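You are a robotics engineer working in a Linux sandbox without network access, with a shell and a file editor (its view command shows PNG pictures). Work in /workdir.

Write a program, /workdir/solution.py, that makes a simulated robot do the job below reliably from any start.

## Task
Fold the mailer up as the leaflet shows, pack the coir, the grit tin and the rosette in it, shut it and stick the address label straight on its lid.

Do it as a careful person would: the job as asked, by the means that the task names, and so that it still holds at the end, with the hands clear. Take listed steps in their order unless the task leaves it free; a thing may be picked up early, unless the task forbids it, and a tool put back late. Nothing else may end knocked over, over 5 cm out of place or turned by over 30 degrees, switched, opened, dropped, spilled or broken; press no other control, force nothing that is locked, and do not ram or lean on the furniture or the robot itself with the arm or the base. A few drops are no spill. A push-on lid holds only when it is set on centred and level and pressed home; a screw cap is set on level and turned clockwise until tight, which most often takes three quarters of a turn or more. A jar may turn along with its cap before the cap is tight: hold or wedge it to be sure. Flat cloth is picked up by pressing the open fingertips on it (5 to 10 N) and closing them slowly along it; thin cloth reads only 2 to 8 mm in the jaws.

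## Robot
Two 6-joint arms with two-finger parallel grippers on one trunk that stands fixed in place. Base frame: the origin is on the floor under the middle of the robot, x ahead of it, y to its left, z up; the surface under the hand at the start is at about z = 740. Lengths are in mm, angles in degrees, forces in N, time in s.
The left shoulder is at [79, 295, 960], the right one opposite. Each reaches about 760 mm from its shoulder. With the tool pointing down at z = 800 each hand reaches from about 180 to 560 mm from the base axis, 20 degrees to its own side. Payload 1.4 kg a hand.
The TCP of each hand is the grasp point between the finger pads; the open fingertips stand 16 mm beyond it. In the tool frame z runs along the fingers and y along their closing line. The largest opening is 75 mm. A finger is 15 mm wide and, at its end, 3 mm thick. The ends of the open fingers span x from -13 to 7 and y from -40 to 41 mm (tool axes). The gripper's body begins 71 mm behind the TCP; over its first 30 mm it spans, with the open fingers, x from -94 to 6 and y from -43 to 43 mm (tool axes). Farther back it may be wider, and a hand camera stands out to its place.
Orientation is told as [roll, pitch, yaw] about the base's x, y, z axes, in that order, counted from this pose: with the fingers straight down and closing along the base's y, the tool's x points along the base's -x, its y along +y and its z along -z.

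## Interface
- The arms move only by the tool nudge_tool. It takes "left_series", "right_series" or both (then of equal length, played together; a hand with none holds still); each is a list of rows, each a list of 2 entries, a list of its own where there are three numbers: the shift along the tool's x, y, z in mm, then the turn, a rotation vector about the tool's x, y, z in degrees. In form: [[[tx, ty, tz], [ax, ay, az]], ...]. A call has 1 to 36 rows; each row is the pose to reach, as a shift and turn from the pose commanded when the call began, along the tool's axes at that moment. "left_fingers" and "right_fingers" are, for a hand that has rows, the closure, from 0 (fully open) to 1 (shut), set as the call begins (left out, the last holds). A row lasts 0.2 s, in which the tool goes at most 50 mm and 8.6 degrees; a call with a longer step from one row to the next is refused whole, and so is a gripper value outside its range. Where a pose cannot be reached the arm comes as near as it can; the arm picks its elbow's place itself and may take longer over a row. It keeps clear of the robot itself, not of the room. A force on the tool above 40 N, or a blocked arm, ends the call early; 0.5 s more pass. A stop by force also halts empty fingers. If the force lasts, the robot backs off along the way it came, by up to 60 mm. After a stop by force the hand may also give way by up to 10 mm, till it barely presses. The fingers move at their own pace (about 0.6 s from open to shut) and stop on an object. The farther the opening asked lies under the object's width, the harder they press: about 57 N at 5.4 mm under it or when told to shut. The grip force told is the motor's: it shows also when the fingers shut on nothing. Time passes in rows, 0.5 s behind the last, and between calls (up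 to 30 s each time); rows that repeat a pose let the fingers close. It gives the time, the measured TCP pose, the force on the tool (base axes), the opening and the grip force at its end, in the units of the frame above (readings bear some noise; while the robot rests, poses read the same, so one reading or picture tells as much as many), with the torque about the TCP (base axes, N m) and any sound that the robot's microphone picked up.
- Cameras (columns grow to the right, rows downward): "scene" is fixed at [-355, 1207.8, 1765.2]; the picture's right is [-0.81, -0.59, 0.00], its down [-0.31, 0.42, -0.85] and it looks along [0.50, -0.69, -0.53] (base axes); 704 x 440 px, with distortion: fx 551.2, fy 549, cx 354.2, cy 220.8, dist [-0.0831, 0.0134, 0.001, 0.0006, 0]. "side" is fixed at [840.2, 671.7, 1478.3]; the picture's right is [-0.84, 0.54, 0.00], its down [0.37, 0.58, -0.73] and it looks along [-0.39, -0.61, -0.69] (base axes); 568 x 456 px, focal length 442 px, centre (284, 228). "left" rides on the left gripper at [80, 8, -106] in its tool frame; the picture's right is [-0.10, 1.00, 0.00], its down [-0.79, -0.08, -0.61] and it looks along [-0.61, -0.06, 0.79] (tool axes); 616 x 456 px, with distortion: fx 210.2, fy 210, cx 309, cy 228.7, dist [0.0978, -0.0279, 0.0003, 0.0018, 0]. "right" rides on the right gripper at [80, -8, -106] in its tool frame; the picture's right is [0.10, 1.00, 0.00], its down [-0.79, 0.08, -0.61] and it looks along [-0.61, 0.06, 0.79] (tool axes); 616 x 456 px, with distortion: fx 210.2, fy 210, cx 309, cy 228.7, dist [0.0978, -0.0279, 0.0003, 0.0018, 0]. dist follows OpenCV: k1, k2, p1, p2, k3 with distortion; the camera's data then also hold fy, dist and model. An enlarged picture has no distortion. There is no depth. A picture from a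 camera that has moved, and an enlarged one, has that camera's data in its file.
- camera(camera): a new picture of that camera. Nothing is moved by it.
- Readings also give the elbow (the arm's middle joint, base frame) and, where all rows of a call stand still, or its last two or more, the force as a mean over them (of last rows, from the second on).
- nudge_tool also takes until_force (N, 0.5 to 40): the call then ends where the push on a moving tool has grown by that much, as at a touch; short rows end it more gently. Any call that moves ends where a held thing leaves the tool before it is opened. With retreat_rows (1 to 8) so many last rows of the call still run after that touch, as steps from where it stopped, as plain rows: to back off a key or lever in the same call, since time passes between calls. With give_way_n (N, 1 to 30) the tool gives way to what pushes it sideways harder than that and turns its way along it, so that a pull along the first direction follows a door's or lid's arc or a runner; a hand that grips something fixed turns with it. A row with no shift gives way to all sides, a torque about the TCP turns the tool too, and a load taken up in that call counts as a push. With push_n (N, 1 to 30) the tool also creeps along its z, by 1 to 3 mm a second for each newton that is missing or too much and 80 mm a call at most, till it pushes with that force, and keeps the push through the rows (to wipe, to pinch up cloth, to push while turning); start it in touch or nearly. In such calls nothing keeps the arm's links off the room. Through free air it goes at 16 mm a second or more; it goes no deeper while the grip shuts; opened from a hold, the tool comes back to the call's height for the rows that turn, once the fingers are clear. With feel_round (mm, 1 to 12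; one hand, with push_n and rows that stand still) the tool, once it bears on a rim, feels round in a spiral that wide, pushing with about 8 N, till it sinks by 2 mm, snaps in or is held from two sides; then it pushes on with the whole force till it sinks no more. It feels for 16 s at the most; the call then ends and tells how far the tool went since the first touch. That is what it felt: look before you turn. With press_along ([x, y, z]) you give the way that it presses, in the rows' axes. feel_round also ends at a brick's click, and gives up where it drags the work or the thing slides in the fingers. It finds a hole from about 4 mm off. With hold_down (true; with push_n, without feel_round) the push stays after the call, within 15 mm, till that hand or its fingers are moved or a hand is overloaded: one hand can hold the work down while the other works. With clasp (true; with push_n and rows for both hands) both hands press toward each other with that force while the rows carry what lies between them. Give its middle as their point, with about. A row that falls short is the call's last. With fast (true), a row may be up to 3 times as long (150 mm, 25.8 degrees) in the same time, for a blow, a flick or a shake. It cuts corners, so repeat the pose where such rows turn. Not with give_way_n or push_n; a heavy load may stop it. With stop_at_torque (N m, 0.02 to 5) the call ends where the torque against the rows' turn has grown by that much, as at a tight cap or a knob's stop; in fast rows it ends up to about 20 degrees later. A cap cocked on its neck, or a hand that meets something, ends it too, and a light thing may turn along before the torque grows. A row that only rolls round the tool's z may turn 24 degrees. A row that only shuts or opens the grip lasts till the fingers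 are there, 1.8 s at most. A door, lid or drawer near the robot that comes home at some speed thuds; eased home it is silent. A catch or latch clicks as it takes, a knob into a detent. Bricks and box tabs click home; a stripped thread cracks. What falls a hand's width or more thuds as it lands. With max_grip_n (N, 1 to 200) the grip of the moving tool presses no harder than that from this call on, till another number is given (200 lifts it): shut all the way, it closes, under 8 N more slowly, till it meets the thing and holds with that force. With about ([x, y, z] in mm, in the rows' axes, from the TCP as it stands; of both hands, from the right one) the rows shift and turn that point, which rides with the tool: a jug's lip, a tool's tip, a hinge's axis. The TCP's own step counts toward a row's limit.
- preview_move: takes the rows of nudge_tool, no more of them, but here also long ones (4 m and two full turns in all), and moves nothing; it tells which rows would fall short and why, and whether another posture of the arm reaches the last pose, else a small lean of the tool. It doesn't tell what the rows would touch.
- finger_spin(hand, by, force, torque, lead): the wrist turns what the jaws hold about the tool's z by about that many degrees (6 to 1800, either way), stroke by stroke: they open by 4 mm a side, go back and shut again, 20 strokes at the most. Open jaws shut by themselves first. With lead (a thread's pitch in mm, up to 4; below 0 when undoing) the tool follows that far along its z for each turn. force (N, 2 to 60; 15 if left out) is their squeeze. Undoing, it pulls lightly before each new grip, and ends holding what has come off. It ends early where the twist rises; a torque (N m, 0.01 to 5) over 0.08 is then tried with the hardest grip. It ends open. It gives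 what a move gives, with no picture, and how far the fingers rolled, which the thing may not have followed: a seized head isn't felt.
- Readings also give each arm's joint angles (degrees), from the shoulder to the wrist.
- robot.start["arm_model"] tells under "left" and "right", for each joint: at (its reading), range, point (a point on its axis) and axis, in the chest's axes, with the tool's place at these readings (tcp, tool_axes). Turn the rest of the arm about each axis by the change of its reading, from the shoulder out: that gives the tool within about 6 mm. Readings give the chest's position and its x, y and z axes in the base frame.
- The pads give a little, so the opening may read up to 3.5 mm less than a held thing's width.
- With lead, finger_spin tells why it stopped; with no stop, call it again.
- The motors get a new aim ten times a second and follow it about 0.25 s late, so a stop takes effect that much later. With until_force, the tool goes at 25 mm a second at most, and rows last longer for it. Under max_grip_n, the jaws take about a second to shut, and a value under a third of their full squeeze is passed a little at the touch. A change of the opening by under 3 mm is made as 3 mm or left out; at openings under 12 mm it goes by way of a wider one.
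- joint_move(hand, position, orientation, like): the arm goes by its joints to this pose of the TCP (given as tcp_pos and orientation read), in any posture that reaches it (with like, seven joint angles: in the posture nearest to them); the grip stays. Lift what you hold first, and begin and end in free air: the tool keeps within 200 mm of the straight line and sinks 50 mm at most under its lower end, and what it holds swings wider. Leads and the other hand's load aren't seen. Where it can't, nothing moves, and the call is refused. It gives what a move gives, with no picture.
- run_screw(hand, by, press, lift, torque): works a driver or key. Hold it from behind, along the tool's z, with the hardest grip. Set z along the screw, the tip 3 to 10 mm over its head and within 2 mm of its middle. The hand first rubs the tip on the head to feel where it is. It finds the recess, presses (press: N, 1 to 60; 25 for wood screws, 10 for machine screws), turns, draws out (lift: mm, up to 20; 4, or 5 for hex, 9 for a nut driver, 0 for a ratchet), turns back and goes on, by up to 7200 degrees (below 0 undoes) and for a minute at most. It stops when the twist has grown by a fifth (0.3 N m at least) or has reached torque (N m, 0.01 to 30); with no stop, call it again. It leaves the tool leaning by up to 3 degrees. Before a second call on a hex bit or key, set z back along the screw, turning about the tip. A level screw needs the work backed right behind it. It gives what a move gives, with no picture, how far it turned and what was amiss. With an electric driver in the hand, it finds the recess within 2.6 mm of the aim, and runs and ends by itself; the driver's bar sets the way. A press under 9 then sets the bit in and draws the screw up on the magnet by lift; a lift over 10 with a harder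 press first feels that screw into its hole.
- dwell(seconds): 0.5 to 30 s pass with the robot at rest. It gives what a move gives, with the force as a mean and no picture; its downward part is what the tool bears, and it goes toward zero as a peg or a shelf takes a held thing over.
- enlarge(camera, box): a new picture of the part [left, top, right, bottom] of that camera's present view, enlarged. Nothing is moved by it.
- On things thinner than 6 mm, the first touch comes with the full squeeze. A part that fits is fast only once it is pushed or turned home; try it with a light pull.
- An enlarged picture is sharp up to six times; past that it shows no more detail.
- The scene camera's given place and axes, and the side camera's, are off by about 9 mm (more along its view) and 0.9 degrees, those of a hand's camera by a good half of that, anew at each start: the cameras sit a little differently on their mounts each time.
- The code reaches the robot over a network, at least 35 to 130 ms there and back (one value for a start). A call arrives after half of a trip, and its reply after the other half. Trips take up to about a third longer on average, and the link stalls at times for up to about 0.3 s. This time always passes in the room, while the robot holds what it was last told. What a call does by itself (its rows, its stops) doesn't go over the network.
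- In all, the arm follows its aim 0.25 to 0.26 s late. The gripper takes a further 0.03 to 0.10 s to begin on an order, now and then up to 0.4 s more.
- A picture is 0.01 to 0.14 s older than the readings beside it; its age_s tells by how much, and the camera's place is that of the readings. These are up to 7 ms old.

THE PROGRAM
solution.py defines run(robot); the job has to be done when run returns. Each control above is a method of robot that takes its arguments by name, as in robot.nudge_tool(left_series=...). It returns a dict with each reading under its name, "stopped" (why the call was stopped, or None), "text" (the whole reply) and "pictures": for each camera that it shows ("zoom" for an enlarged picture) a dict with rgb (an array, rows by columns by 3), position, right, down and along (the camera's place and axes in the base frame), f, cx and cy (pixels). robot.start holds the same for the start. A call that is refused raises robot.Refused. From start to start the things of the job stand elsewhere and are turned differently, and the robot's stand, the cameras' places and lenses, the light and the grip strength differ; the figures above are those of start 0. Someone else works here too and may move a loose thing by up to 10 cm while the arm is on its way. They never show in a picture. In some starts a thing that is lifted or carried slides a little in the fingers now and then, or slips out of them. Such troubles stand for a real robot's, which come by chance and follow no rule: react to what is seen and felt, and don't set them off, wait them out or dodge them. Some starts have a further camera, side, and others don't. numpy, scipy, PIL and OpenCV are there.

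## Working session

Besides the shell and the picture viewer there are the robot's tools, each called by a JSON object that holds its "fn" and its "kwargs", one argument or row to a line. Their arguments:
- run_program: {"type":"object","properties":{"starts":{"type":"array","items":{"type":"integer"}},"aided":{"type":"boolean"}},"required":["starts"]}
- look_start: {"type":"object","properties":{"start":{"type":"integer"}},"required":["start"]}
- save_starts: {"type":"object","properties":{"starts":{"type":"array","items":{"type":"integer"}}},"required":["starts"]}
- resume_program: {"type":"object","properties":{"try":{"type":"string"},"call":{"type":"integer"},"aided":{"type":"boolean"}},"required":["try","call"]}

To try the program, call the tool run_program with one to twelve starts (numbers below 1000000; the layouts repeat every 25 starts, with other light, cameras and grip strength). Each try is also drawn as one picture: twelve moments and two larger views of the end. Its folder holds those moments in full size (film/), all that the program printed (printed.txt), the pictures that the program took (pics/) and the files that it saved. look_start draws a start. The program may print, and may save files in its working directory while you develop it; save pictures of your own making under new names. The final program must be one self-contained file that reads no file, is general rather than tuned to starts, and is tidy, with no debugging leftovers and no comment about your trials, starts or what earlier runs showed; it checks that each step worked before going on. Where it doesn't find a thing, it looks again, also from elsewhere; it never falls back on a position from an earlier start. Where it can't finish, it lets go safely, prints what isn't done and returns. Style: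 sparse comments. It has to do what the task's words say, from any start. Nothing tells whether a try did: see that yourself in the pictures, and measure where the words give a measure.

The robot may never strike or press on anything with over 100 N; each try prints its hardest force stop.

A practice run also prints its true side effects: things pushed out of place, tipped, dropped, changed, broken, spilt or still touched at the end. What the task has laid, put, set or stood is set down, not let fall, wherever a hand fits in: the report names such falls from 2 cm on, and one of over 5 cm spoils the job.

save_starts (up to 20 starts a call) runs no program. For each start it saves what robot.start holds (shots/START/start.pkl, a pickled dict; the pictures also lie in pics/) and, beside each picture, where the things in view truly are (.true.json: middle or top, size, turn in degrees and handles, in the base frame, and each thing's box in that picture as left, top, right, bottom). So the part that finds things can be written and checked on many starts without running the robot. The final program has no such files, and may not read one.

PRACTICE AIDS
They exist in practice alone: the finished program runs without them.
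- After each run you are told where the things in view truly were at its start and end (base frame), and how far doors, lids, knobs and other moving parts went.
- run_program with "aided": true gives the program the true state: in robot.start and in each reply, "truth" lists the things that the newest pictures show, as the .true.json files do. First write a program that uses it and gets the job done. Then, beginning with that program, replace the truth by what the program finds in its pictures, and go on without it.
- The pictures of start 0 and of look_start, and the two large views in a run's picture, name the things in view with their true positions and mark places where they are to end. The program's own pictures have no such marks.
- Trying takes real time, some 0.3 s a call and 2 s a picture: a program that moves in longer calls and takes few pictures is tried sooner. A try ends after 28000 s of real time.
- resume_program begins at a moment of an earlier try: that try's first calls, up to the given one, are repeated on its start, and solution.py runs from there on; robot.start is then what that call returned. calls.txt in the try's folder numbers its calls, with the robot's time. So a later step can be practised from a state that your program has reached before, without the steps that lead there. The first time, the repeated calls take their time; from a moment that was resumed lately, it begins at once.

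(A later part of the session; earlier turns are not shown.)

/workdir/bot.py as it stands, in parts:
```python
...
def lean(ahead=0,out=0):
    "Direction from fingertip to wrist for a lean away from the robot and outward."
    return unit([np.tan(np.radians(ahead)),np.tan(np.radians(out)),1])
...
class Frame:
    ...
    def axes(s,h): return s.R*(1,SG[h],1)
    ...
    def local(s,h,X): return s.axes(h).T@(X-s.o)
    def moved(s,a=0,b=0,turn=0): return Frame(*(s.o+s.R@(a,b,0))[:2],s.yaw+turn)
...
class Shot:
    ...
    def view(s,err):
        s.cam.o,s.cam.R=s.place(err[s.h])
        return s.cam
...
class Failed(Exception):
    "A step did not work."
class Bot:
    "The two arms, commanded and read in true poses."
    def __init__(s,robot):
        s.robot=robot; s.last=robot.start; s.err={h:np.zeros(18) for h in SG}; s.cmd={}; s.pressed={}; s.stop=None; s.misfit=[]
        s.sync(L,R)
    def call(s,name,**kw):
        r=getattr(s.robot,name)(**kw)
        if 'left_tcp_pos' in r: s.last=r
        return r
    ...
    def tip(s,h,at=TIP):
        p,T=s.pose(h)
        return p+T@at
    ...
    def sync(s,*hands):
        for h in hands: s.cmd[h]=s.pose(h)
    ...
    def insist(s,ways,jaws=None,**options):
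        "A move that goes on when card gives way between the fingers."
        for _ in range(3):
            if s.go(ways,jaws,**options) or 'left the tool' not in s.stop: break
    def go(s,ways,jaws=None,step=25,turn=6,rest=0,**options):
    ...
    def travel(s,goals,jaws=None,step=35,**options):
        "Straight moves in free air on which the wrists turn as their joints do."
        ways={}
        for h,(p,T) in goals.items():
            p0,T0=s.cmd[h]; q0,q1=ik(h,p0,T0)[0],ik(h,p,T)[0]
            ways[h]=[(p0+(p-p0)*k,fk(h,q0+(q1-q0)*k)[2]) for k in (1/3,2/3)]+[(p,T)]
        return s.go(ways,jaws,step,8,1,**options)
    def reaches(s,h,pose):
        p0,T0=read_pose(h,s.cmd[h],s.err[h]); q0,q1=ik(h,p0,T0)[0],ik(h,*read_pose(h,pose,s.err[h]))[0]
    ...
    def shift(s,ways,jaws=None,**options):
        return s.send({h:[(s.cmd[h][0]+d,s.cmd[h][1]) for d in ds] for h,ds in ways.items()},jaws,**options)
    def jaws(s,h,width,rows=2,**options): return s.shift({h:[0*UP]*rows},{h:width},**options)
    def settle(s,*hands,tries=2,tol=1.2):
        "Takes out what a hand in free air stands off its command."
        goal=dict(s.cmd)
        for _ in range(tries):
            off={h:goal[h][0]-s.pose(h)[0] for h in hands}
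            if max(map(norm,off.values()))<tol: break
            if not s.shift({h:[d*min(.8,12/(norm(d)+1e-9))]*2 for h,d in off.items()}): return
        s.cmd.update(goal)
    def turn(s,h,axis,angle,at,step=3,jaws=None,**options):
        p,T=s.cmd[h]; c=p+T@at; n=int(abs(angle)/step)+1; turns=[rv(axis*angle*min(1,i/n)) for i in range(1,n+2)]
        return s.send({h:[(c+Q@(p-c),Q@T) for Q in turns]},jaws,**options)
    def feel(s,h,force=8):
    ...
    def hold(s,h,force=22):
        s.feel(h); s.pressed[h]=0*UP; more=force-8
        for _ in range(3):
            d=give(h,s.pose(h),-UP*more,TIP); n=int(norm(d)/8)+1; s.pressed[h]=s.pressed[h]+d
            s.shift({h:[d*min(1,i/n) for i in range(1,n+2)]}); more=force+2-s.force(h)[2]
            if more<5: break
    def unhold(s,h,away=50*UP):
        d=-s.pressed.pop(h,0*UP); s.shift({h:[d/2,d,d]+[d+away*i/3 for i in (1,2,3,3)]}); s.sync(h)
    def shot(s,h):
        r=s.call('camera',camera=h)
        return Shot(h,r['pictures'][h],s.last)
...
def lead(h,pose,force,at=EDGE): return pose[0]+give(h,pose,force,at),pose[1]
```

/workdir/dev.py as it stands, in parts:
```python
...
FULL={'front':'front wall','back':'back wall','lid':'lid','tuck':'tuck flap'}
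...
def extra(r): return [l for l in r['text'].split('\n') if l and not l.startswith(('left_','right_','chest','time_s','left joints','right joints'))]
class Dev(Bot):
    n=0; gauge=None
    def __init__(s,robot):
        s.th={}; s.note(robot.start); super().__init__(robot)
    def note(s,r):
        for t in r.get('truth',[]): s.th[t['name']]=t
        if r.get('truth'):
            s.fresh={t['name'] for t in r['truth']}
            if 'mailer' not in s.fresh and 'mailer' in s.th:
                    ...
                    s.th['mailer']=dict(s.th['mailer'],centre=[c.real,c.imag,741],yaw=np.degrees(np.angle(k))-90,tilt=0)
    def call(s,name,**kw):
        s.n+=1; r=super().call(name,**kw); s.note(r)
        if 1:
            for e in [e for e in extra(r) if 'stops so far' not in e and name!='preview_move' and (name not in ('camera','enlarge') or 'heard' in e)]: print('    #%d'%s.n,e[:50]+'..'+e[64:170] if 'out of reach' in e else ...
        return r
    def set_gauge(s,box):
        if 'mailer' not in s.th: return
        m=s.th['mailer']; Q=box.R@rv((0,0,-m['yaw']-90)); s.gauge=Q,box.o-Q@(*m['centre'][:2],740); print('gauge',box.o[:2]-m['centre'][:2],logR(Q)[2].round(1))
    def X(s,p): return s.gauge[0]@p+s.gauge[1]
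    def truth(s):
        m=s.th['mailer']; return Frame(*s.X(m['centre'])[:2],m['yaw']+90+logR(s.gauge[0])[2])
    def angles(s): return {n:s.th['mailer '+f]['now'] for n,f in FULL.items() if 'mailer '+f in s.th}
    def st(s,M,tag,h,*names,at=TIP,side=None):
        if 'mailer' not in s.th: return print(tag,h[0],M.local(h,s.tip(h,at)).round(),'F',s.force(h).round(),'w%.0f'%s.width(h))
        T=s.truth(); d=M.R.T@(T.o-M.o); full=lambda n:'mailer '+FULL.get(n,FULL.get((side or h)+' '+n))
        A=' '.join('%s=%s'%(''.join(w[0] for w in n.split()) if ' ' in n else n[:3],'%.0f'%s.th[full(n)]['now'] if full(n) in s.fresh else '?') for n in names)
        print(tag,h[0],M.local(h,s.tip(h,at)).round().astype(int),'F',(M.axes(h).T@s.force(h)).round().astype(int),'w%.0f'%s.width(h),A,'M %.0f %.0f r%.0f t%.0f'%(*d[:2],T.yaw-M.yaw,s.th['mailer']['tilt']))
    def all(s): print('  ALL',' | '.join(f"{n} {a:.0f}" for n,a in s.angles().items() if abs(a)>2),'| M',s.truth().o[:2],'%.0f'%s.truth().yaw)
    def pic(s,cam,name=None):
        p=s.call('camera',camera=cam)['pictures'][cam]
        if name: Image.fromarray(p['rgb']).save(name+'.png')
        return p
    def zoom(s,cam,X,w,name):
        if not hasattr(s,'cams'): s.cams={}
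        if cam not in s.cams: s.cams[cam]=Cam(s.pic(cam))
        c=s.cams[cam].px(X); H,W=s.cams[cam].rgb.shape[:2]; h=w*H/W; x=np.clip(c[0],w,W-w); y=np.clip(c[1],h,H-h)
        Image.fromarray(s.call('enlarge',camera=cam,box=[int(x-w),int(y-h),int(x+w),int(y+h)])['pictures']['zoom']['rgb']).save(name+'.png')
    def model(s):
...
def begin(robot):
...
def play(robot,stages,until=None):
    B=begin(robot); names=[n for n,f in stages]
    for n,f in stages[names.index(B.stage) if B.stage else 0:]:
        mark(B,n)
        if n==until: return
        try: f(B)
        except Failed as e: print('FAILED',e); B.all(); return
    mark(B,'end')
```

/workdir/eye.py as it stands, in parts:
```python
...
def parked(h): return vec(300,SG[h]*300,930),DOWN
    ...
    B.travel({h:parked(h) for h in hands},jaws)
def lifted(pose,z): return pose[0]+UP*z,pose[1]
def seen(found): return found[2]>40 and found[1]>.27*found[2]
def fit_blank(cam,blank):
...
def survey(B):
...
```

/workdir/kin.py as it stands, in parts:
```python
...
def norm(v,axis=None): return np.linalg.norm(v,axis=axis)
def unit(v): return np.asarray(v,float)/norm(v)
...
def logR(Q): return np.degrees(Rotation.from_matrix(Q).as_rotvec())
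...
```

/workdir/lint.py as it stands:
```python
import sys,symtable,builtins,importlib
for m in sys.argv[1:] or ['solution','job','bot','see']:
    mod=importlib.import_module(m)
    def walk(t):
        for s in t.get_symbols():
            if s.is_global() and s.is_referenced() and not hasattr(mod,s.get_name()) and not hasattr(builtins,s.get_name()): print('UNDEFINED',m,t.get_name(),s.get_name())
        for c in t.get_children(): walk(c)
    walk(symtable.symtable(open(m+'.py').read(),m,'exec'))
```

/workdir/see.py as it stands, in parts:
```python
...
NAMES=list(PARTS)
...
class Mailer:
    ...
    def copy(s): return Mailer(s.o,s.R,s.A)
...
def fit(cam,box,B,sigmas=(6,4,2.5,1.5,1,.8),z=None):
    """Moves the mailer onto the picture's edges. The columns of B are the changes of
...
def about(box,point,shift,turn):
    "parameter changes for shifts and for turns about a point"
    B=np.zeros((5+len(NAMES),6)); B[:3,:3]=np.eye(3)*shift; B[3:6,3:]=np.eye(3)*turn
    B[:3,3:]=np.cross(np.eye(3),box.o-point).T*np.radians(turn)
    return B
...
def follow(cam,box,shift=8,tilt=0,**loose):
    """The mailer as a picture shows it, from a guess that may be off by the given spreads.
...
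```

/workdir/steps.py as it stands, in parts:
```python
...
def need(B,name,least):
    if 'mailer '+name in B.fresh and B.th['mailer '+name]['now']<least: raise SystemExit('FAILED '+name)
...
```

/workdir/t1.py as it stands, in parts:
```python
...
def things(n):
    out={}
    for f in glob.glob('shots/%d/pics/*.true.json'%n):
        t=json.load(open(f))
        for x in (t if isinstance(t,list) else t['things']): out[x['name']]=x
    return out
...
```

```bash
cd /workdir && cp job.py job_old.py && python3 - <<'EOF'
s=open('bot.py').read()
s=s.replace('''        return s.go(ways,jaws,step,8,1,**options)
''','''        if not s.go(ways,jaws,step,8,1,**options): need(all(norm(s.cmd[h][0]-p)<15 for h,(p,T) in goals.items()),'a hand did not get through: '+s.stop)
''')
s=s.replace('''class Bot:''','''def need(fine,trouble):
    if not fine: raise Failed(trouble)
def lifted(pose,z): return pose[0]+UP*z,pose[1]
def drawn(pose,back): return pose[0]-pose[1][:,2]*back,pose[1]
def turned(pose,pivot,turn): return pivot+rv(turn)@(pose[0]-pivot),rv(turn)@pose[1]
def carried(pose,M,T): return T.o+T.R@M.R.T@(pose[0]-M.o),T.R@M.R.T@pose[1]
def margin(h,*poses): return min(ik(h,*pose)[1] for pose in poses)
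class Bot:''')
s=s.replace('''        p,T=s.cmd[h]; c=p+T@at; n=int(abs(angle)/step)+1; turns=[rv(axis*angle*min(1,i/n)) for i in range(1,n+2)]
        return s.send({h:[(c+Q@(p-c),Q@T) for Q in turns]},jaws,**options)''','''        p,T=s.cmd[h]; n=int(abs(angle)/step)+1
        return s.send({h:[turned((p,T),p+T@at,axis*angle*min(1,i/n)) for i in range(1,n+2)]},**options)''').replace("def turn(s,h,axis,angle,at,step=3,jaws=None,**options)","def turn(s,h,axis,angle,at,step=3,**options)")
s=s.replace('''    def shot(s,h):''','''    @property
    def place(s): return Frame(*s.box.o[:2],np.degrees(np.arctan2(-s.box.R[0,1],s.box.R[1,1])))
    def expect(s,place=None,**angles):
        "Tells the model of the mailer what has been done to it."
        if place: s.box=Mailer(place.o,place.R,s.box.A)
        s.box.A.update({n.replace('_',' '):a for n,a in angles.items()})
    def shot(s,h):''')
open('bot.py','w').write(s)
s=open('eye.py').read()
s=s.replace("def lifted(pose,z): return pose[0]+UP*z,pose[1]\n","")
s+='''def lookout(M,h): return M(h,(-55,215,170),lean(-8,20))
def search(cam,box,tilt,loose):
    "Tries places all around the one where the mailer was."
    guesses=[moved(box,np.r_[x,y,0,0,0,turn,np.zeros(len(NAMES)-1)]) for x in range(-110,111,22) for y in range(-110,111,22) for turn in (-20,-10,0,10,20) if x*x+y*y<125**2]
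    rough=[fit(cam,guess,about(guess,guess.o,10,4)[:,[0,1,5]],(7,3.5)) for guess in guesses]
    return max((follow(cam,f[0],5,tilt,**loose) for f in sorted(rough,key=lambda f:.2*f[2]-f[1])[:4]),key=lambda f:f[1])
def look(B,h,shift=8,tilt=0,free=True,**loose):
    "Brings the model of the mailer up to date from a hand's picture; a free hand may look from elsewhere."
    for attempt in range(3):
        cam=B.shot(h).view(B.err); box,share,_=follow(cam,B.box,shift,tilt,**loose)
        B.judge(h,cam,shift,tilt,loose,box,share)  #D
        if share<.27: box,share,_=search(cam,B.box,tilt,loose)
        if share>=.27:
            B.box=box
            return B.place
        if not free: break
        B.go({h:lifted(B.cmd[h],max(0,900-B.cmd[h][0][2]))}); B.travel({h:lifted(lookout(B.place.moved(-25*attempt),h),25*attempt)})
    raise Failed('the mailer is not to be seen as it should be')
def approach(B,h,pose,jaws=None,**spread):
    "Goes to a pose by the mailer and looks from there, till the mailer is seen to stay put."
    for _ in range(4):
        goal=pose(B.place); B.travel({h:goal},None if jaws is None else {h:jaws}); M=look(B,h,**spread)
        if norm(pose(M)[0]-B.cmd[h][0])<25: return M
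    raise Failed('the mailer does not stay put')
def review(B,h,jaws=None,**spread): return approach(B,h,lambda M:lookout(M,h),jaws,**spread)
'''
open('eye.py','w').write(s)
EOF
cat > job.py <<'EOF'
from eye import *
def spot(B,x,rooms,turn=12):
    "The place near x where the rooms (a from, to, b from, to, floor) are freest of the things around."
    def cost(M):
        P=(B.things-M.o)@M.R; free=25
        for a0,a1,b0,b1,floor in rooms:
            d=abs(P[P[:,2]>floor,:2]-((a0+a1)/2,(b0+b1)/2))-((a1-a0)/2,(b1-b0)/2)
            free=min(free,(norm(np.maximum(d,0),1)+np.minimum(d.max(1),0)).min(initial=free))
        return -free-3*min(free-8,0)+.1*abs(M.o[1])+abs(M.yaw)+.5*abs(M.o[0]-x)
    return min((Frame(x+dx,y,yaw) for dx in (-15,0,15) for y in range(-120,131,10) for yaw in range(-turn,turn+1,4)),key=cost)
def room(h,a0,a1,b,floor): return a0,a1,*sorted((0,SG[h]*b)),floor
def flap(h): return room(h,-66,66,249,0)
def drag(B,T,a,b,z=0,pitch=0):
    "Two fingertips press on the card and slide it to T."
    A=rv((0,-pitch,0))@DOWN; P=lambda F,h,up: (F.o+F.axes(h)@(a,b,z+up)-A@TIP,A)
    for _ in range(3):
        B.travel({h:P(B.place,h,90) for h in SG},{L:0,R:0}); M=look(B,L)
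        if norm(P(M,L,90)[0]-B.cmd[L][0])<25: break
    B.go({h:P(M,h,14) for h in SG},rest=1)
    for h in SG: B.feel(h)
    goal={h:B.pose(h)[0]+P(T,h,0)[0]-P(M,h,0)[0] for h in SG}
    for _ in range(3):
        d={h:(goal[h]-B.pose(h)[0])*(1,1,0) for h in SG}; far=max(map(norm,d.values())); n=int(far/12)+1
        if far<5: break
        B.shift({h:[d[h]*min(1,i/n) for i in range(1,n+2)] for h in SG},push_n=6,along=-UP)
    B.sync(L,R); B.shift({h:[UP*z for z in (4,15,40,70)] for h in SG}); B.expect(T)
    B.travel({h:lookout(T,h) for h in SG}); look(B,L,15)
def off(M,T): return norm(M.o-T.o)+3*abs(M.yaw-T.yaw)
def pry(B,h):
    "One fingertip pins the lid, the other bears on the wing's edge, and the hand rolls the wing up."
    P=lambda M,z: M(h,(206,162,z),lean(-15.6,5.7),pad=(0,37.5,0))
    M=approach(B,h,lambda M:P(M,80),75); B.go({h:P(M,12)},rest=1); B.feel(h)
    inward=-M.axes(h)[:,1]; axis=np.cross(UP,inward); half=vec(0,37.5*np.sign(B.cmd[h][1][:,1]@inward),0); p=B.pose(h)[0]
    B.shift({h:[inward*min(24,5*i) for i in range(1,8)]},push_n=3,along=-UP)
    B.shift({h:[-inward*(18-(B.pose(h)[0]-p)@inward)]*2},push_n=3,along=-UP)
    press=dict(push_n=21,along=-UP); B.shift({h:[0*UP]*5},**press)
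    for _ in range(12):
        if vec(*B.last[h+'_moment'])@axis<-.0075*B.force(h)[2]: break
        B.turn(h,axis,1.2,TIP-half,**press)
    B.jaws(h,0,6,max_grip_n=9,**press)
    if B.width(h)>62: B.turn(h,axis,36,TIP+half,**press)
    B.jaws(h,75,max_grip_n=200); B.sync(h); B.shift({h:[(UP-inward*.4)*z for z in (4,8,12,25,40,60)]}); B.sync(h)
    B.expect(**{h+'_wing':8}); approach(B,h,lambda M:lifted(wing_pose(M,h,0,0,35,out=45),75),46,**{h+'_wing':8})
def wing_pose(M,h,wall,lid,wing,skew=0,r=69,out=0,z=0):
    "The hand on its wing. wall and lid are counted from the table, and skew turns the hand in the wing's plane."
    run=vec(cd(lid),0,sd(lid)); across=vec(0,cd(wing),0)+vec(-sd(lid),0,cd(lid))*sd(wing)
    return M(h,vec(64+69*cd(wall),93+out,1.5+69*sd(wall)+z)+r*run+56*across,across*cd(skew)+run*sd(skew),-run,vec(-3,0,-2))
def pinch_wing(B,h):
    M=B.place; P=lambda out,z=0: wing_pose(M,h,0,0,35,out=out,z=z)
    B.go({h:[P(32,30),P(32,8)]},{h:46},rest=1); B.settle(h); B.feel(h,4); inward=-M.axes(h)[:,1]
    B.shift({h:[3*UP]*2+[3*UP+inward*min(32,8*i) for i in range(1,6)]}); B.jaws(h,0,4); B.cmd[h]=P(0)[0]+B.cmd[h][0]-B.pose(h)[0],B.cmd[h][1]
    return B.width(h)>1
def take_wing(B):
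    "Gets the far wing between one hand's fingers."
    for _ in range(5):
        T=spot(B,322,[flap(L),flap(R),room(B.first,140,270,275,50)])
        if off(B.place,T)>22: drag(B,T,10,135)
        elif B.box.A[B.first+' wing']<7: pry(B,B.first)
        if B.box.A[B.first+' wing']<7: continue
        if pinch_wing(B,B.first): return
        B.jaws(B.first,46); B.go({B.first:lifted(drawn(B.cmd[B.first],40),60)}); review(B,B.first,**{B.first+'_wing':8})
    raise Failed('the blank could not be lifted')
def raise_back(B):
    "Swings the back wall up by the wing while the other hand pins the base."
    h=B.first; o=OTHER[h]; M=B.place
    G=lambda angle,wing,skew=0,**k: wing_pose(M,h,angle,angle,wing,skew,**k)
    H=lambda z: M(o,(-35,35,z),lean(-20,10),0)
    B.travel({o:H(90)},{o:0}); B.go({o:H(14)},rest=1); B.hold(o,22)
    B.go({h:[G(*v) for v in [(12,33),(25,30),(45,26,3),(70,20,10),(90,15,22),(70,16,20),(46,18,16)]]},step=12,rest=1); B.unhold(o,30*UP)
    M=spot(B,405,[flap(L),flap(R)]); B.go({h:G(46,18,16),o:H(40)},step=15); B.go({o:H(14)},rest=1); B.hold(o,22)
    B.go({h:[G(70,16,22),G(90,10,30),G(104,0,32),G(106,0,32,z=-10)]},step=12,rest=1); B.unhold(o,M.axes(o)@(-12,10,25))
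    B.go({o:[M(o,(-55,120,60),lean(-20,10),0),M(o,(-45,210,130),lean(-14,8),0)]})
    B.go({h:[G(125,-5,32,z=-10),G(144,-10,32,z=-10)],o:M(o,(40,220,130),lean(-3,5),0)},step=16,rest=1)
    B.expect(M,back=140,lid=0,**{h+'_wing':-10})
    need(B.width(h)>1,'the wing slipped out')
def crease_back(B):
    "Presses the back wall nearly flat, so that it springs back to upright."
    h=B.first; o=OTHER[h]; M=look(B,o,12,free=False,back=10,lid=10,**{h+'_wing':8})
    G=lambda wall,lid,wing=-10,force=0,z=0: lead(h,wing_pose(M,h,wall,lid,wing,32,66,z=z),force*M.R@(sd(lid),0,-cd(lid)))
    P=lambda a,b,z,ahead=7: M(o,(a,b,z),lean(ahead,5),0)
    B.go({o:[P(22,50,110,0),P(22,50,56)]},rest=1)
    for wall,force in ((142,3),(156,7),(167,6),(173,6),(178,5)):
        B.go({h:G(min(wall,160),138,z=-4),o:lead(o,P(64+57*cd(wall),50,2+60*sd(wall)),M.R@(-force,0,-2*force),TIP)},step=5,rest=1)
    B.go({h:[G(158,120,-3,3),G(158,102,4,4)]},step=8,rest=1)
    B.go({h:[G(155,130,-6),G(140,132,-8,0,-5)],o:[B.cmd[o],P(20,50,60)]},step=12); B.go({o:[P(40,70,110,0),P(90,230,130,0)]})
    B.go({h:[G(120,100,2,0,-4),G(90,78,12)]},step=12,rest=1); B.expect(M,back=90,lid=-10,**{h+'_wing':12})
    review(B,o,75,shift=12,tilt=4,back=8,lid=8,**{h+'_wing':8})
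def wall_pose(M,h,crease,angle,r=35,skew=22,gap=0):
    "The hand on the front wall, which stands at an angle to the table."
    up=vec(-cd(angle),0,sd(angle))
    return M(h,crease+r*up+(-gap*sd(angle),55,-gap*cd(angle)),up*cd(skew)+(0,sd(skew),0),0)
def raise_front(B):
    "The box is tipped back by the wing, so that the other hand can take the front wall and stand it up."
    h=B.first; o=OTHER[h]; M=B.place
    pivot=M.o+64*M.R[:,0]; turn=M.R[:,1]*(25-np.degrees(np.arcsin(-B.box.R[2,0])))
    B.go({h:[turned(B.cmd[h],pivot,turn*k) for k in (.5,1)]},step=12,rest=1); B.box=Mailer(*turned((B.box.o,B.box.R),pivot,turn),B.box.A)
    M=look(B,o,tilt=4,back=3,lid=4,**{h+'_wing':4}); crease=M.local(o,B.box.o+B.box.R@(-64,0,1.5))*(1,0,1)
    B.travel({o:wall_pose(M,o,crease,60,100,gap=10)},{o:75}); B.go({o:wall_pose(M,o,crease,60,gap=10)},step=12,rest=1); B.settle(o)
    for width in (50,25,0): B.insist({o:wall_pose(M,o,crease,60,gap=width/7.5)},{o:width},rest=2)
    need(B.width(o)>1,'the front wall was missed')
    B.jaws(h,36); B.go({h:drawn(B.cmd[h],50)},step=15)
    M=M.moved((crease[0]+64)/-2); B.go({o:wall_pose(M,o,vec(-64,0,4),88)},step=10,turn=4,rest=1)
    B.expect(M,front=88,**{h+'_wing':8}); review(B,h,0,shift=12,front=4,back=5,lid=6,**{h+'_wing':8})
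def tow(B,h,T):
    "Slides the box, held by a wall, to T."
    B.go({h:carried(B.cmd[h],B.place,T)},step=15,turn=4,rest=2); B.expect(T)
def ear_pose(M,h,end,angle,r,wall,z,gap,cam,ahead,out,force):
    "end is -1 for a front ear and 1 for a back ear."
    n=vec(-end*cd(angle),-sd(angle),0); p=vec(end*(64+z*cd(wall)/sd(wall)-r*sd(angle)),100+r*cd(angle),z)-n*gap
    return lead(h,M(h,p,lean(ahead,out),cam,vec(4,0,16)),M.axes(h)@n*force)
def fold_ear(B,h,end):
    "Bends an ear far enough in to stay in."
    wall='back' if end>0 else 'front'; ear=h+' '+wall+' ear'; start=min(0,B.box.A[ear]); M=B.place
    def P(angle,r=45,gap=4,force=2,z=36):
        grips=([240,240,228,212,202,200,200],[5,-10,-20,-27,-28,-31,-35],[34,34,32,30,22,20,20]) if end>0 else ([208]*7,[-6,-6,-5,-4,-2,-1,0],[8,8,10,13,15,18,21])
        return ear_pose(M,h,end,angle,r,B.box.A[wall],z,gap,*(np.interp(angle,[-55,0,30,60,90,120,150],v) for v in grips),force)
    behind=[P(0,110,0,0,120),P(start,92,26,0,50),P(start,90,26,0),P(start,40,24,0)] if end>0 else [P(0,52,24,0,110),P(0,50,24,0)]
    B.travel({h:behind[0]},{h:0}); B.go({h:behind[1:]},rest=1)
    B.go({h:[P(a,np.interp(a,[0,90,170],[34,36,44] if end>0 else [42,42,44])) for a in (start,0,30,60,90,120,140,160)]+[P(176,44,4,5)]},step=8,rest=2)
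    B.go({h:[P(140,44,4,0),P(110,44,4,0),P(100,40,4,0,60),P(100,40,4,0,105)]},step=15,rest=1)
    B.expect(**{ear:85}); look(B,h,12,front=2,back=3,lid=3,**{h+'_front_ear':12 if end<0 else 2,h+'_back_ear':12})
def fold_ears(B,h):
    for end,ear in ((1,' back ear'),(-1,' front ear')):
        for _ in range(3):
            if B.box.A[h+ear]<62: fold_ear(B,h,end)
        need(B.box.A[h+ear]>=62,'the '+h+ear+' does not stay in')
    B.travel({h:B.place(h,(-40,140,150),lean(-15,15),-130)})
def side_pose(M,h,b,z,out=0,w=0,force=(0,0),finger=-1,ahead=-29,a=-12):
    "finger is -1 for the inner finger and 1 for the outer one."
    up=unit(vec(np.tan(np.radians(ahead)),sd(out),cd(out)))
    return lead(h,M(h,(a,b,z),up,pad=vec(0,finger*cd(out),-finger*sd(out))*(w/2+1e-3)),M.axes(h)@vec(0,*force),TIP)
def hold_ears(B,h):
    "Pinches both ears where they meet, which keeps the front and back walls up."
    S=lambda M,b,z,a=2: side_pose(M,h,b,z,ahead=-34,a=a)
    M=approach(B,h,lambda M:S(M,130,110,-12),46,**{h+'_front_ear':5,h+'_back_ear':5})
    B.go({h:[S(M,106,90,-8),S(M,106,40),S(M,106,13)]},rest=1); B.settle(h)
    B.go({h:S(M,100,13)},{h:20},rest=1); B.settle(h); B.jaws(h,0)
    need(B.width(h)>1,'the ears were missed'); B.expect(**{h+'_front_ear':90,h+'_back_ear':90})
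def let_go(B,h,width=36):
    B.jaws(h,width); B.sync(h); B.go({h:[drawn(B.cmd[h],15),lifted(drawn(B.cmd[h],15),95)]})
def raise_side(B,h,tilt=15):
    "The other hand tips the box, so that a finger gets under the side flap and stands it up."
    o=OTHER[h]; flat=B.cmd[o]; M=approach(B,h,lambda M:side_pose(M,h,235,165,30),0); S=lambda *a,**k: side_pose(M,h,*a,**k)
    def tipped(angle): return turned(flat,flat[0]+flat[1]@TIP,M.R@(SG[h]*angle,0,0))
    def P(angle,outer,out,r=60,gap=3,force=3):
        a=angle+outer; hinge=vec(-100+203*cd(angle),203*sd(angle))
        return S(*hinge+r*vec(cd(a),sd(a))+gap*vec(sd(a),-cd(a)),out,force=force*vec(-sd(a),cd(a)))
    B.go({h:S(255,175,35),o:tipped(tilt)},turn=3,rest=1)
    B.go({h:[S(270,130,50),S(262,80,58)]},rest=1); B.go({h:P(tilt,0,62,60,10,0)},step=12,rest=1)
    for v in [(tilt,20,56),(tilt*.6,40,52),(0,62,48),(0,88,45)]:
        B.go({h:P(*v),o:tipped(v[0])},step=8,turn=3,rest=1)
def roll(B,h):
    "Rolls the inner wall over the ears and squeezes it down."
    M=B.place; S=lambda *a,**k: side_pose(M,h,*a,**k)
    B.go({h:S(110,105,42,0,(-3,0))},step=8,rest=1); B.go({h:S(104,110,42,75,(-3,0))},{h:75},step=8,rest=1)
    B.go({h:[S(72,102,45,75,(-3,-2)),S(54,72,45,75,(0,-4))]},step=8,rest=1)
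    for w,out,z in [(60,34,22),(52,18,15),(46,0,9),(32,0,9),(20,0,10),(0,0,10)]:
        B.insist({h:S(106,z,out,max(w,10),(0,0),1)},{h:w},rest=2)
    B.jaws(h,36); B.go({h:[S(100,60),S(100,100)]}); B.expect(**{h+'_outer':90,h+'_top':85,h+'_inner':95})
def seat(B,h):
    "Strokes the double wall down till its tabs are in their slots."
    M=look(B,h,5); S=lambda z,**k: side_pose(M,h,100,z,**k); stroke=dict(ahead=-25,a=-5)
    B.go({h:S(48,**stroke)},{h:26},rest=1); B.settle(h); B.jaws(h,0,6,max_grip_n=12)
    B.go({h:S(33,**stroke)},step=3,rest=1); B.jaws(h,26,max_grip_n=200); B.sync(h)
    B.go({h:S(92)}); B.go({h:S(84,a=5)},{h:0},rest=2); B.settle(h); B.hold(h,22); B.unhold(h,25*UP)
    B.expect(**{h+'_outer':90,h+'_top':91,h+'_inner':88})
def hold_side(B,h):
    M=look(B,h,5); S=lambda z: side_pose(M,h,100,z,ahead=-30,a=0)
    B.go({h:S(95)},{h:36},rest=1); B.go({h:S(30)},rest=1); B.settle(h); B.jaws(h,0)
    need(B.width(h)>5,'the side wall was missed')
def side_rooms(h): return [room(h,-150,110,275,50),room(h,-110,70,330,76)]
def first_ears(B):
    h=B.first; o=OTHER[h]
    tow(B,o,spot(B,385,[flap(L),flap(R),side_rooms(h)[0]],8)); B.hold(o,18); review(B,h,**{h+'_back_ear':10})
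    fold_ears(B,h); hold_ears(B,h); B.unhold(o,0*UP); let_go(B,o,30)
def second_ears(B):
    h=B.first; o=OTHER[h]; review(B,o,0,front=3)
    tow(B,h,spot(B,385,[flap(L),flap(R),*side_rooms(o)],8)); look(B,o,**{o+'_back_ear':10}); fold_ears(B,o)
def lock_side(B,h):
    raise_side(B,h); roll(B,h); seat(B,h)
def first_side(B):
    o=OTHER[B.first]; lock_side(B,o); hold_side(B,o); let_go(B,B.first,40)
    B.expect(**{B.first+'_front_ear':84,B.first+'_back_ear':80})
def second_side(B):
    h=B.first; o=OTHER[h]; review(B,h,0,**{h+'_front_ear':8,h+'_back_ear':8})
    tow(B,o,spot(B,385,[flap(h),room(o,-120,70,170,0),*side_rooms(h)],8)); lock_side(B,h)
    tow(B,o,Frame(375,40,0)); let_go(B,o,40); B.travel({h:lookout(B.place,h)}); review(B,o)
def prepare(B):
    B.box=survey(B); B.set_gauge(B.box)  #D
    B.things=B.true_things(); B.first=R if spot(B,322,[flap(L),flap(R)]).o[1]>-5 else L
STAGES=[prepare,take_wing,raise_back,crease_back,raise_front,first_ears,second_ears,first_side,second_side]
EOF
python3 - <<'EOF'
s=open('/workdir/dev.py').read()
i=s.index('    def call(s,name,**kw):'); j=s.index('    def set_gauge')
s=s[:i]+'''    def call(s,name,**kw):
        s.n+=1; r=super().call(name,**kw); s.note(r)
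        if name=='preview_move': return r
        f=sys._getframe(1)
        while f.f_back and f.f_code.co_filename.endswith(('bot.py','dev.py')): via=f.f_code.co_name; f=f.f_back
        notes=[e[:6]+'..'+e[e.find('(row'):][:90] if 'out of reach' in e else e[:110] for e in extra(r) if 'stops so far' not in e and (name not in ('camera','enlarge') or 'heard' in e)]
        hands=[h for h in SG if h+'_series' in kw]
        if hands or notes:
            T=s.truth() if s.gauge else Frame(380,0,0); out='%d %s:%d %s'%(s.n,f.f_code.co_name,f.f_lineno,via[:4])
            for h in hands: out+=' %s %d %d %d F %d %d %d w%.3g'%(h[0].upper(),*T.local(h,s.tip(h)).round(),*(T.axes(h).T@s.force(h)).round(),round(s.width(h),1))
            if s.gauge:
                if not hasattr(s,'told'): s.told={}
                now=s.angles()|{'x':T.o[0],'y':T.o[1],'yaw':T.yaw,'tilt':s.th['mailer']['tilt']}
                for n,a in now.items():
                    if abs(a-s.told.get(n,0))>=2: s.told[n]=a; out+=' %s=%.0f'%(short(n),a)
            print(out,*['!! '+e for e in notes])
        return r
    def judge(s,h,cam,shift,tilt,loose,box,share):
        true=s.model() if s.gauge else box; f=sys._getframe(2)
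        while f.f_code.co_filename.endswith('eye.py'): f=f.f_back
        os.makedirs('looks',exist_ok=True); pickle.dump((h,cam.rgb,cam.o,cam.R,cam.f,cam.c,cam.dist,s.box,shift,tilt,loose,true,[n for n,f in FULL.items() if 'mailer '+f in s.fresh]),open('looks/%03d.pkl'%s.n,'wb'))
        print('%d %s:%d LOOK %s q%.2f err %d %d r%.1f t%.0f'%(s.n,f.f_code.co_name,f.f_lineno,h[0].upper(),share,*(true.R.T@(box.o-true.o))[:2].round(),logR(true.R.T@box.R)[2],norm(logR(true.R.T@box.R)[:2])),' '.join('%s=%.0f/%.0f%s'%(short(n),box.A[n],true.A[n],'' if 'mailer '+FULL[n] in s.fresh else '?') for n in NAMES[1:] if loose.get(n.replace(' ','_'),0)>3 or abs(box.A[n]-true.A[n])>6 and 'mailer '+FULL[n] in s.fresh))
    def true_things(s):
        import t1
        here=os.getcwd(); os.chdir('/workdir'); th=t1.things(int(here.split('start')[-1])%25); os.chdir(here)
        return true_things(th,s.X)
'''+s[j:]
s=s.replace("class Dev(Bot):",'''def short(n): return n if ' ' not in n else n[0].upper()+(''.join(w[0] for w in n.split()[1:]) if 'ear' in n else n.split()[1][:3])
def true_things(th,X=lambda p:p):
    def rim(c,yaw,a,b,z): return [X(vec(*c[:2],0)+rv(UP*yaw)@(u*a/2,v*b/2,740+z)) for u in np.linspace(-1,1,9) for v in np.linspace(-1,1,9) if max(abs(u),abs(v))==1]
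    t=th['address label']; P=rim(t['centre']+rv(UP*(t['yaw']+90))[:,0]*37.7,t['yaw'],120,118,77)
    t=th['grit tin']; P+=rim(t['centre'],t['yaw'],100,260,9)+rim(t['centre'],t['yaw'],60,215,42)
    return np.array(P)
class Dev(Bot):''')
s=s.replace("B=begin(robot); names=[n for n,f in stages]","B=begin(robot); stages=[(f.__name__,f) for f in stages]; names=[n for n,f in stages]")
s=s.replace("except Failed as e: print('FAILED',e); B.all(); return","except Failed as e: print('FAILED',e); B.all(); B.pic(L,'zL'); B.pic(R,'zR'); return")
open('/workdir/dev.py','w').write(s)
EOF
cat > dry.py <<'EOF'
"dry run of stages: IK margins by line for given places"
import sys, job, eye, bot, dev, t1, collections
from job import *
class Fake(Bot):
    def __init__(s,box,first):
        s.err={h:np.zeros(18) for h in SG}; s.cmd={h:parked(h) for h in SG}; s.pressed={}; s.stop=None; s.box=box; s.first=first; s.rows=[]; s.w={L:0,R:0}
        s.last={h+'_moment':[0,0,0] for h in SG}
    def pose(s,h): return s.cmd[h]
    def force(s,h): return vec(0,0,30)
    def width(s,h): return 70
    def feel(s,h,force=8): s.cmd[h]=lifted(s.cmd[h],-8)
    def reaches(s,h,pose): return True
    def send(s,rows,jaws=None,**k):
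        f=sys._getframe(1)
        while not f.f_code.co_filename.endswith('job.py'): f=f.f_back
        s.w.update(jaws or {})
        for h,w in rows.items(): s.cmd[h]=w[-1]; s.rows+=[('%s:%d%s'%(f.f_code.co_name,f.f_lineno,h[0].upper()),h,p,s.w[h],s.box.copy()) for p in w]
        return True
def nolook(B,h,*a,**k): return B.place
job.look=eye.look=nolook
def dry(first,place,stages=None,things=None):
    if things is None: job.spot=lambda B,x,*a:Frame(x,*place)
    B=Fake(Mailer((380,place[0],740),rv(UP*place[1])),first); B.things=things
    for f in stages or STAGES[1:]: f(B)
    return B
def worst(B,lim=4):
    W={}
    for tag,h,p,w,box in B.rows:
        q,m=ik(h,*p); j=np.minimum(q-LIMITS[:,0],LIMITS[:,1]-q)
        if m<W.get(tag,(lim,))[0]: W[tag]=m,'J%d'%(j.argmin()+1) if j.min()<=m+1e-6 else 'far'
    return ' '.join('%s %.0f%s'%(t,*v) for t,v in W.items())
if __name__=='__main__':
    for first,y,yaw in [(R,0,0),(R,50,0),(R,110,0),(R,80,-10),(R,80,10),(R,-50,0)]:
        print(first,y,yaw,worst(dry(first,(y,yaw))))
EOF
python3 lint.py job eye; python3 dry.py
```

```text
right 0 0 pry:41R -31far pry:42R -31far pry:43R -26far raise_front:96R -10J4 raise_front:101R -19J4 raise_front:103R -17J4
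right 50 0 pry:39R 2far pry:40R 2far pry:41R -49far pry:42R -49far pry:43R -40far raise_front:96R -4far raise_front:101R -12far raise_front:103R -10J4
right 110 0 pry:35R 3far pry:36R 3far pry:39R -16far pry:40R -16far pry:41R -71far pry:42R -71far pry:43R -60far raise_front:96R -4far raise_front:101R -10far raise_front:103R -1J4
right 80 -10 pry:41R -54far pry:42R -54far pry:43R -40far fold_ear:119R 3J6 fold_ear:120R 2J6
right 80 10 pry:32R -7far pry:34R -5far pry:35R -6far pry:36R -6far pry:39R -19far pry:40R -19far pry:41R -64far pry:42R -64far pry:43R -56far pinch_wing:50R -14far pinch_wing:51R -14far raise_back:69R -4far raise_back:70R -17far raise_back:71R -9far raise_front:96R -35far raise_front:101R -45far raise_front:103R -33far
right -50 0 pry:41R -14far pry:42R -14far pry:43R -18far raise_back:70R 3far crease_back:83R 4J6 raise_front:96R -18J4 raise_front:101R -26J4 raise_front:103R -23J4
```

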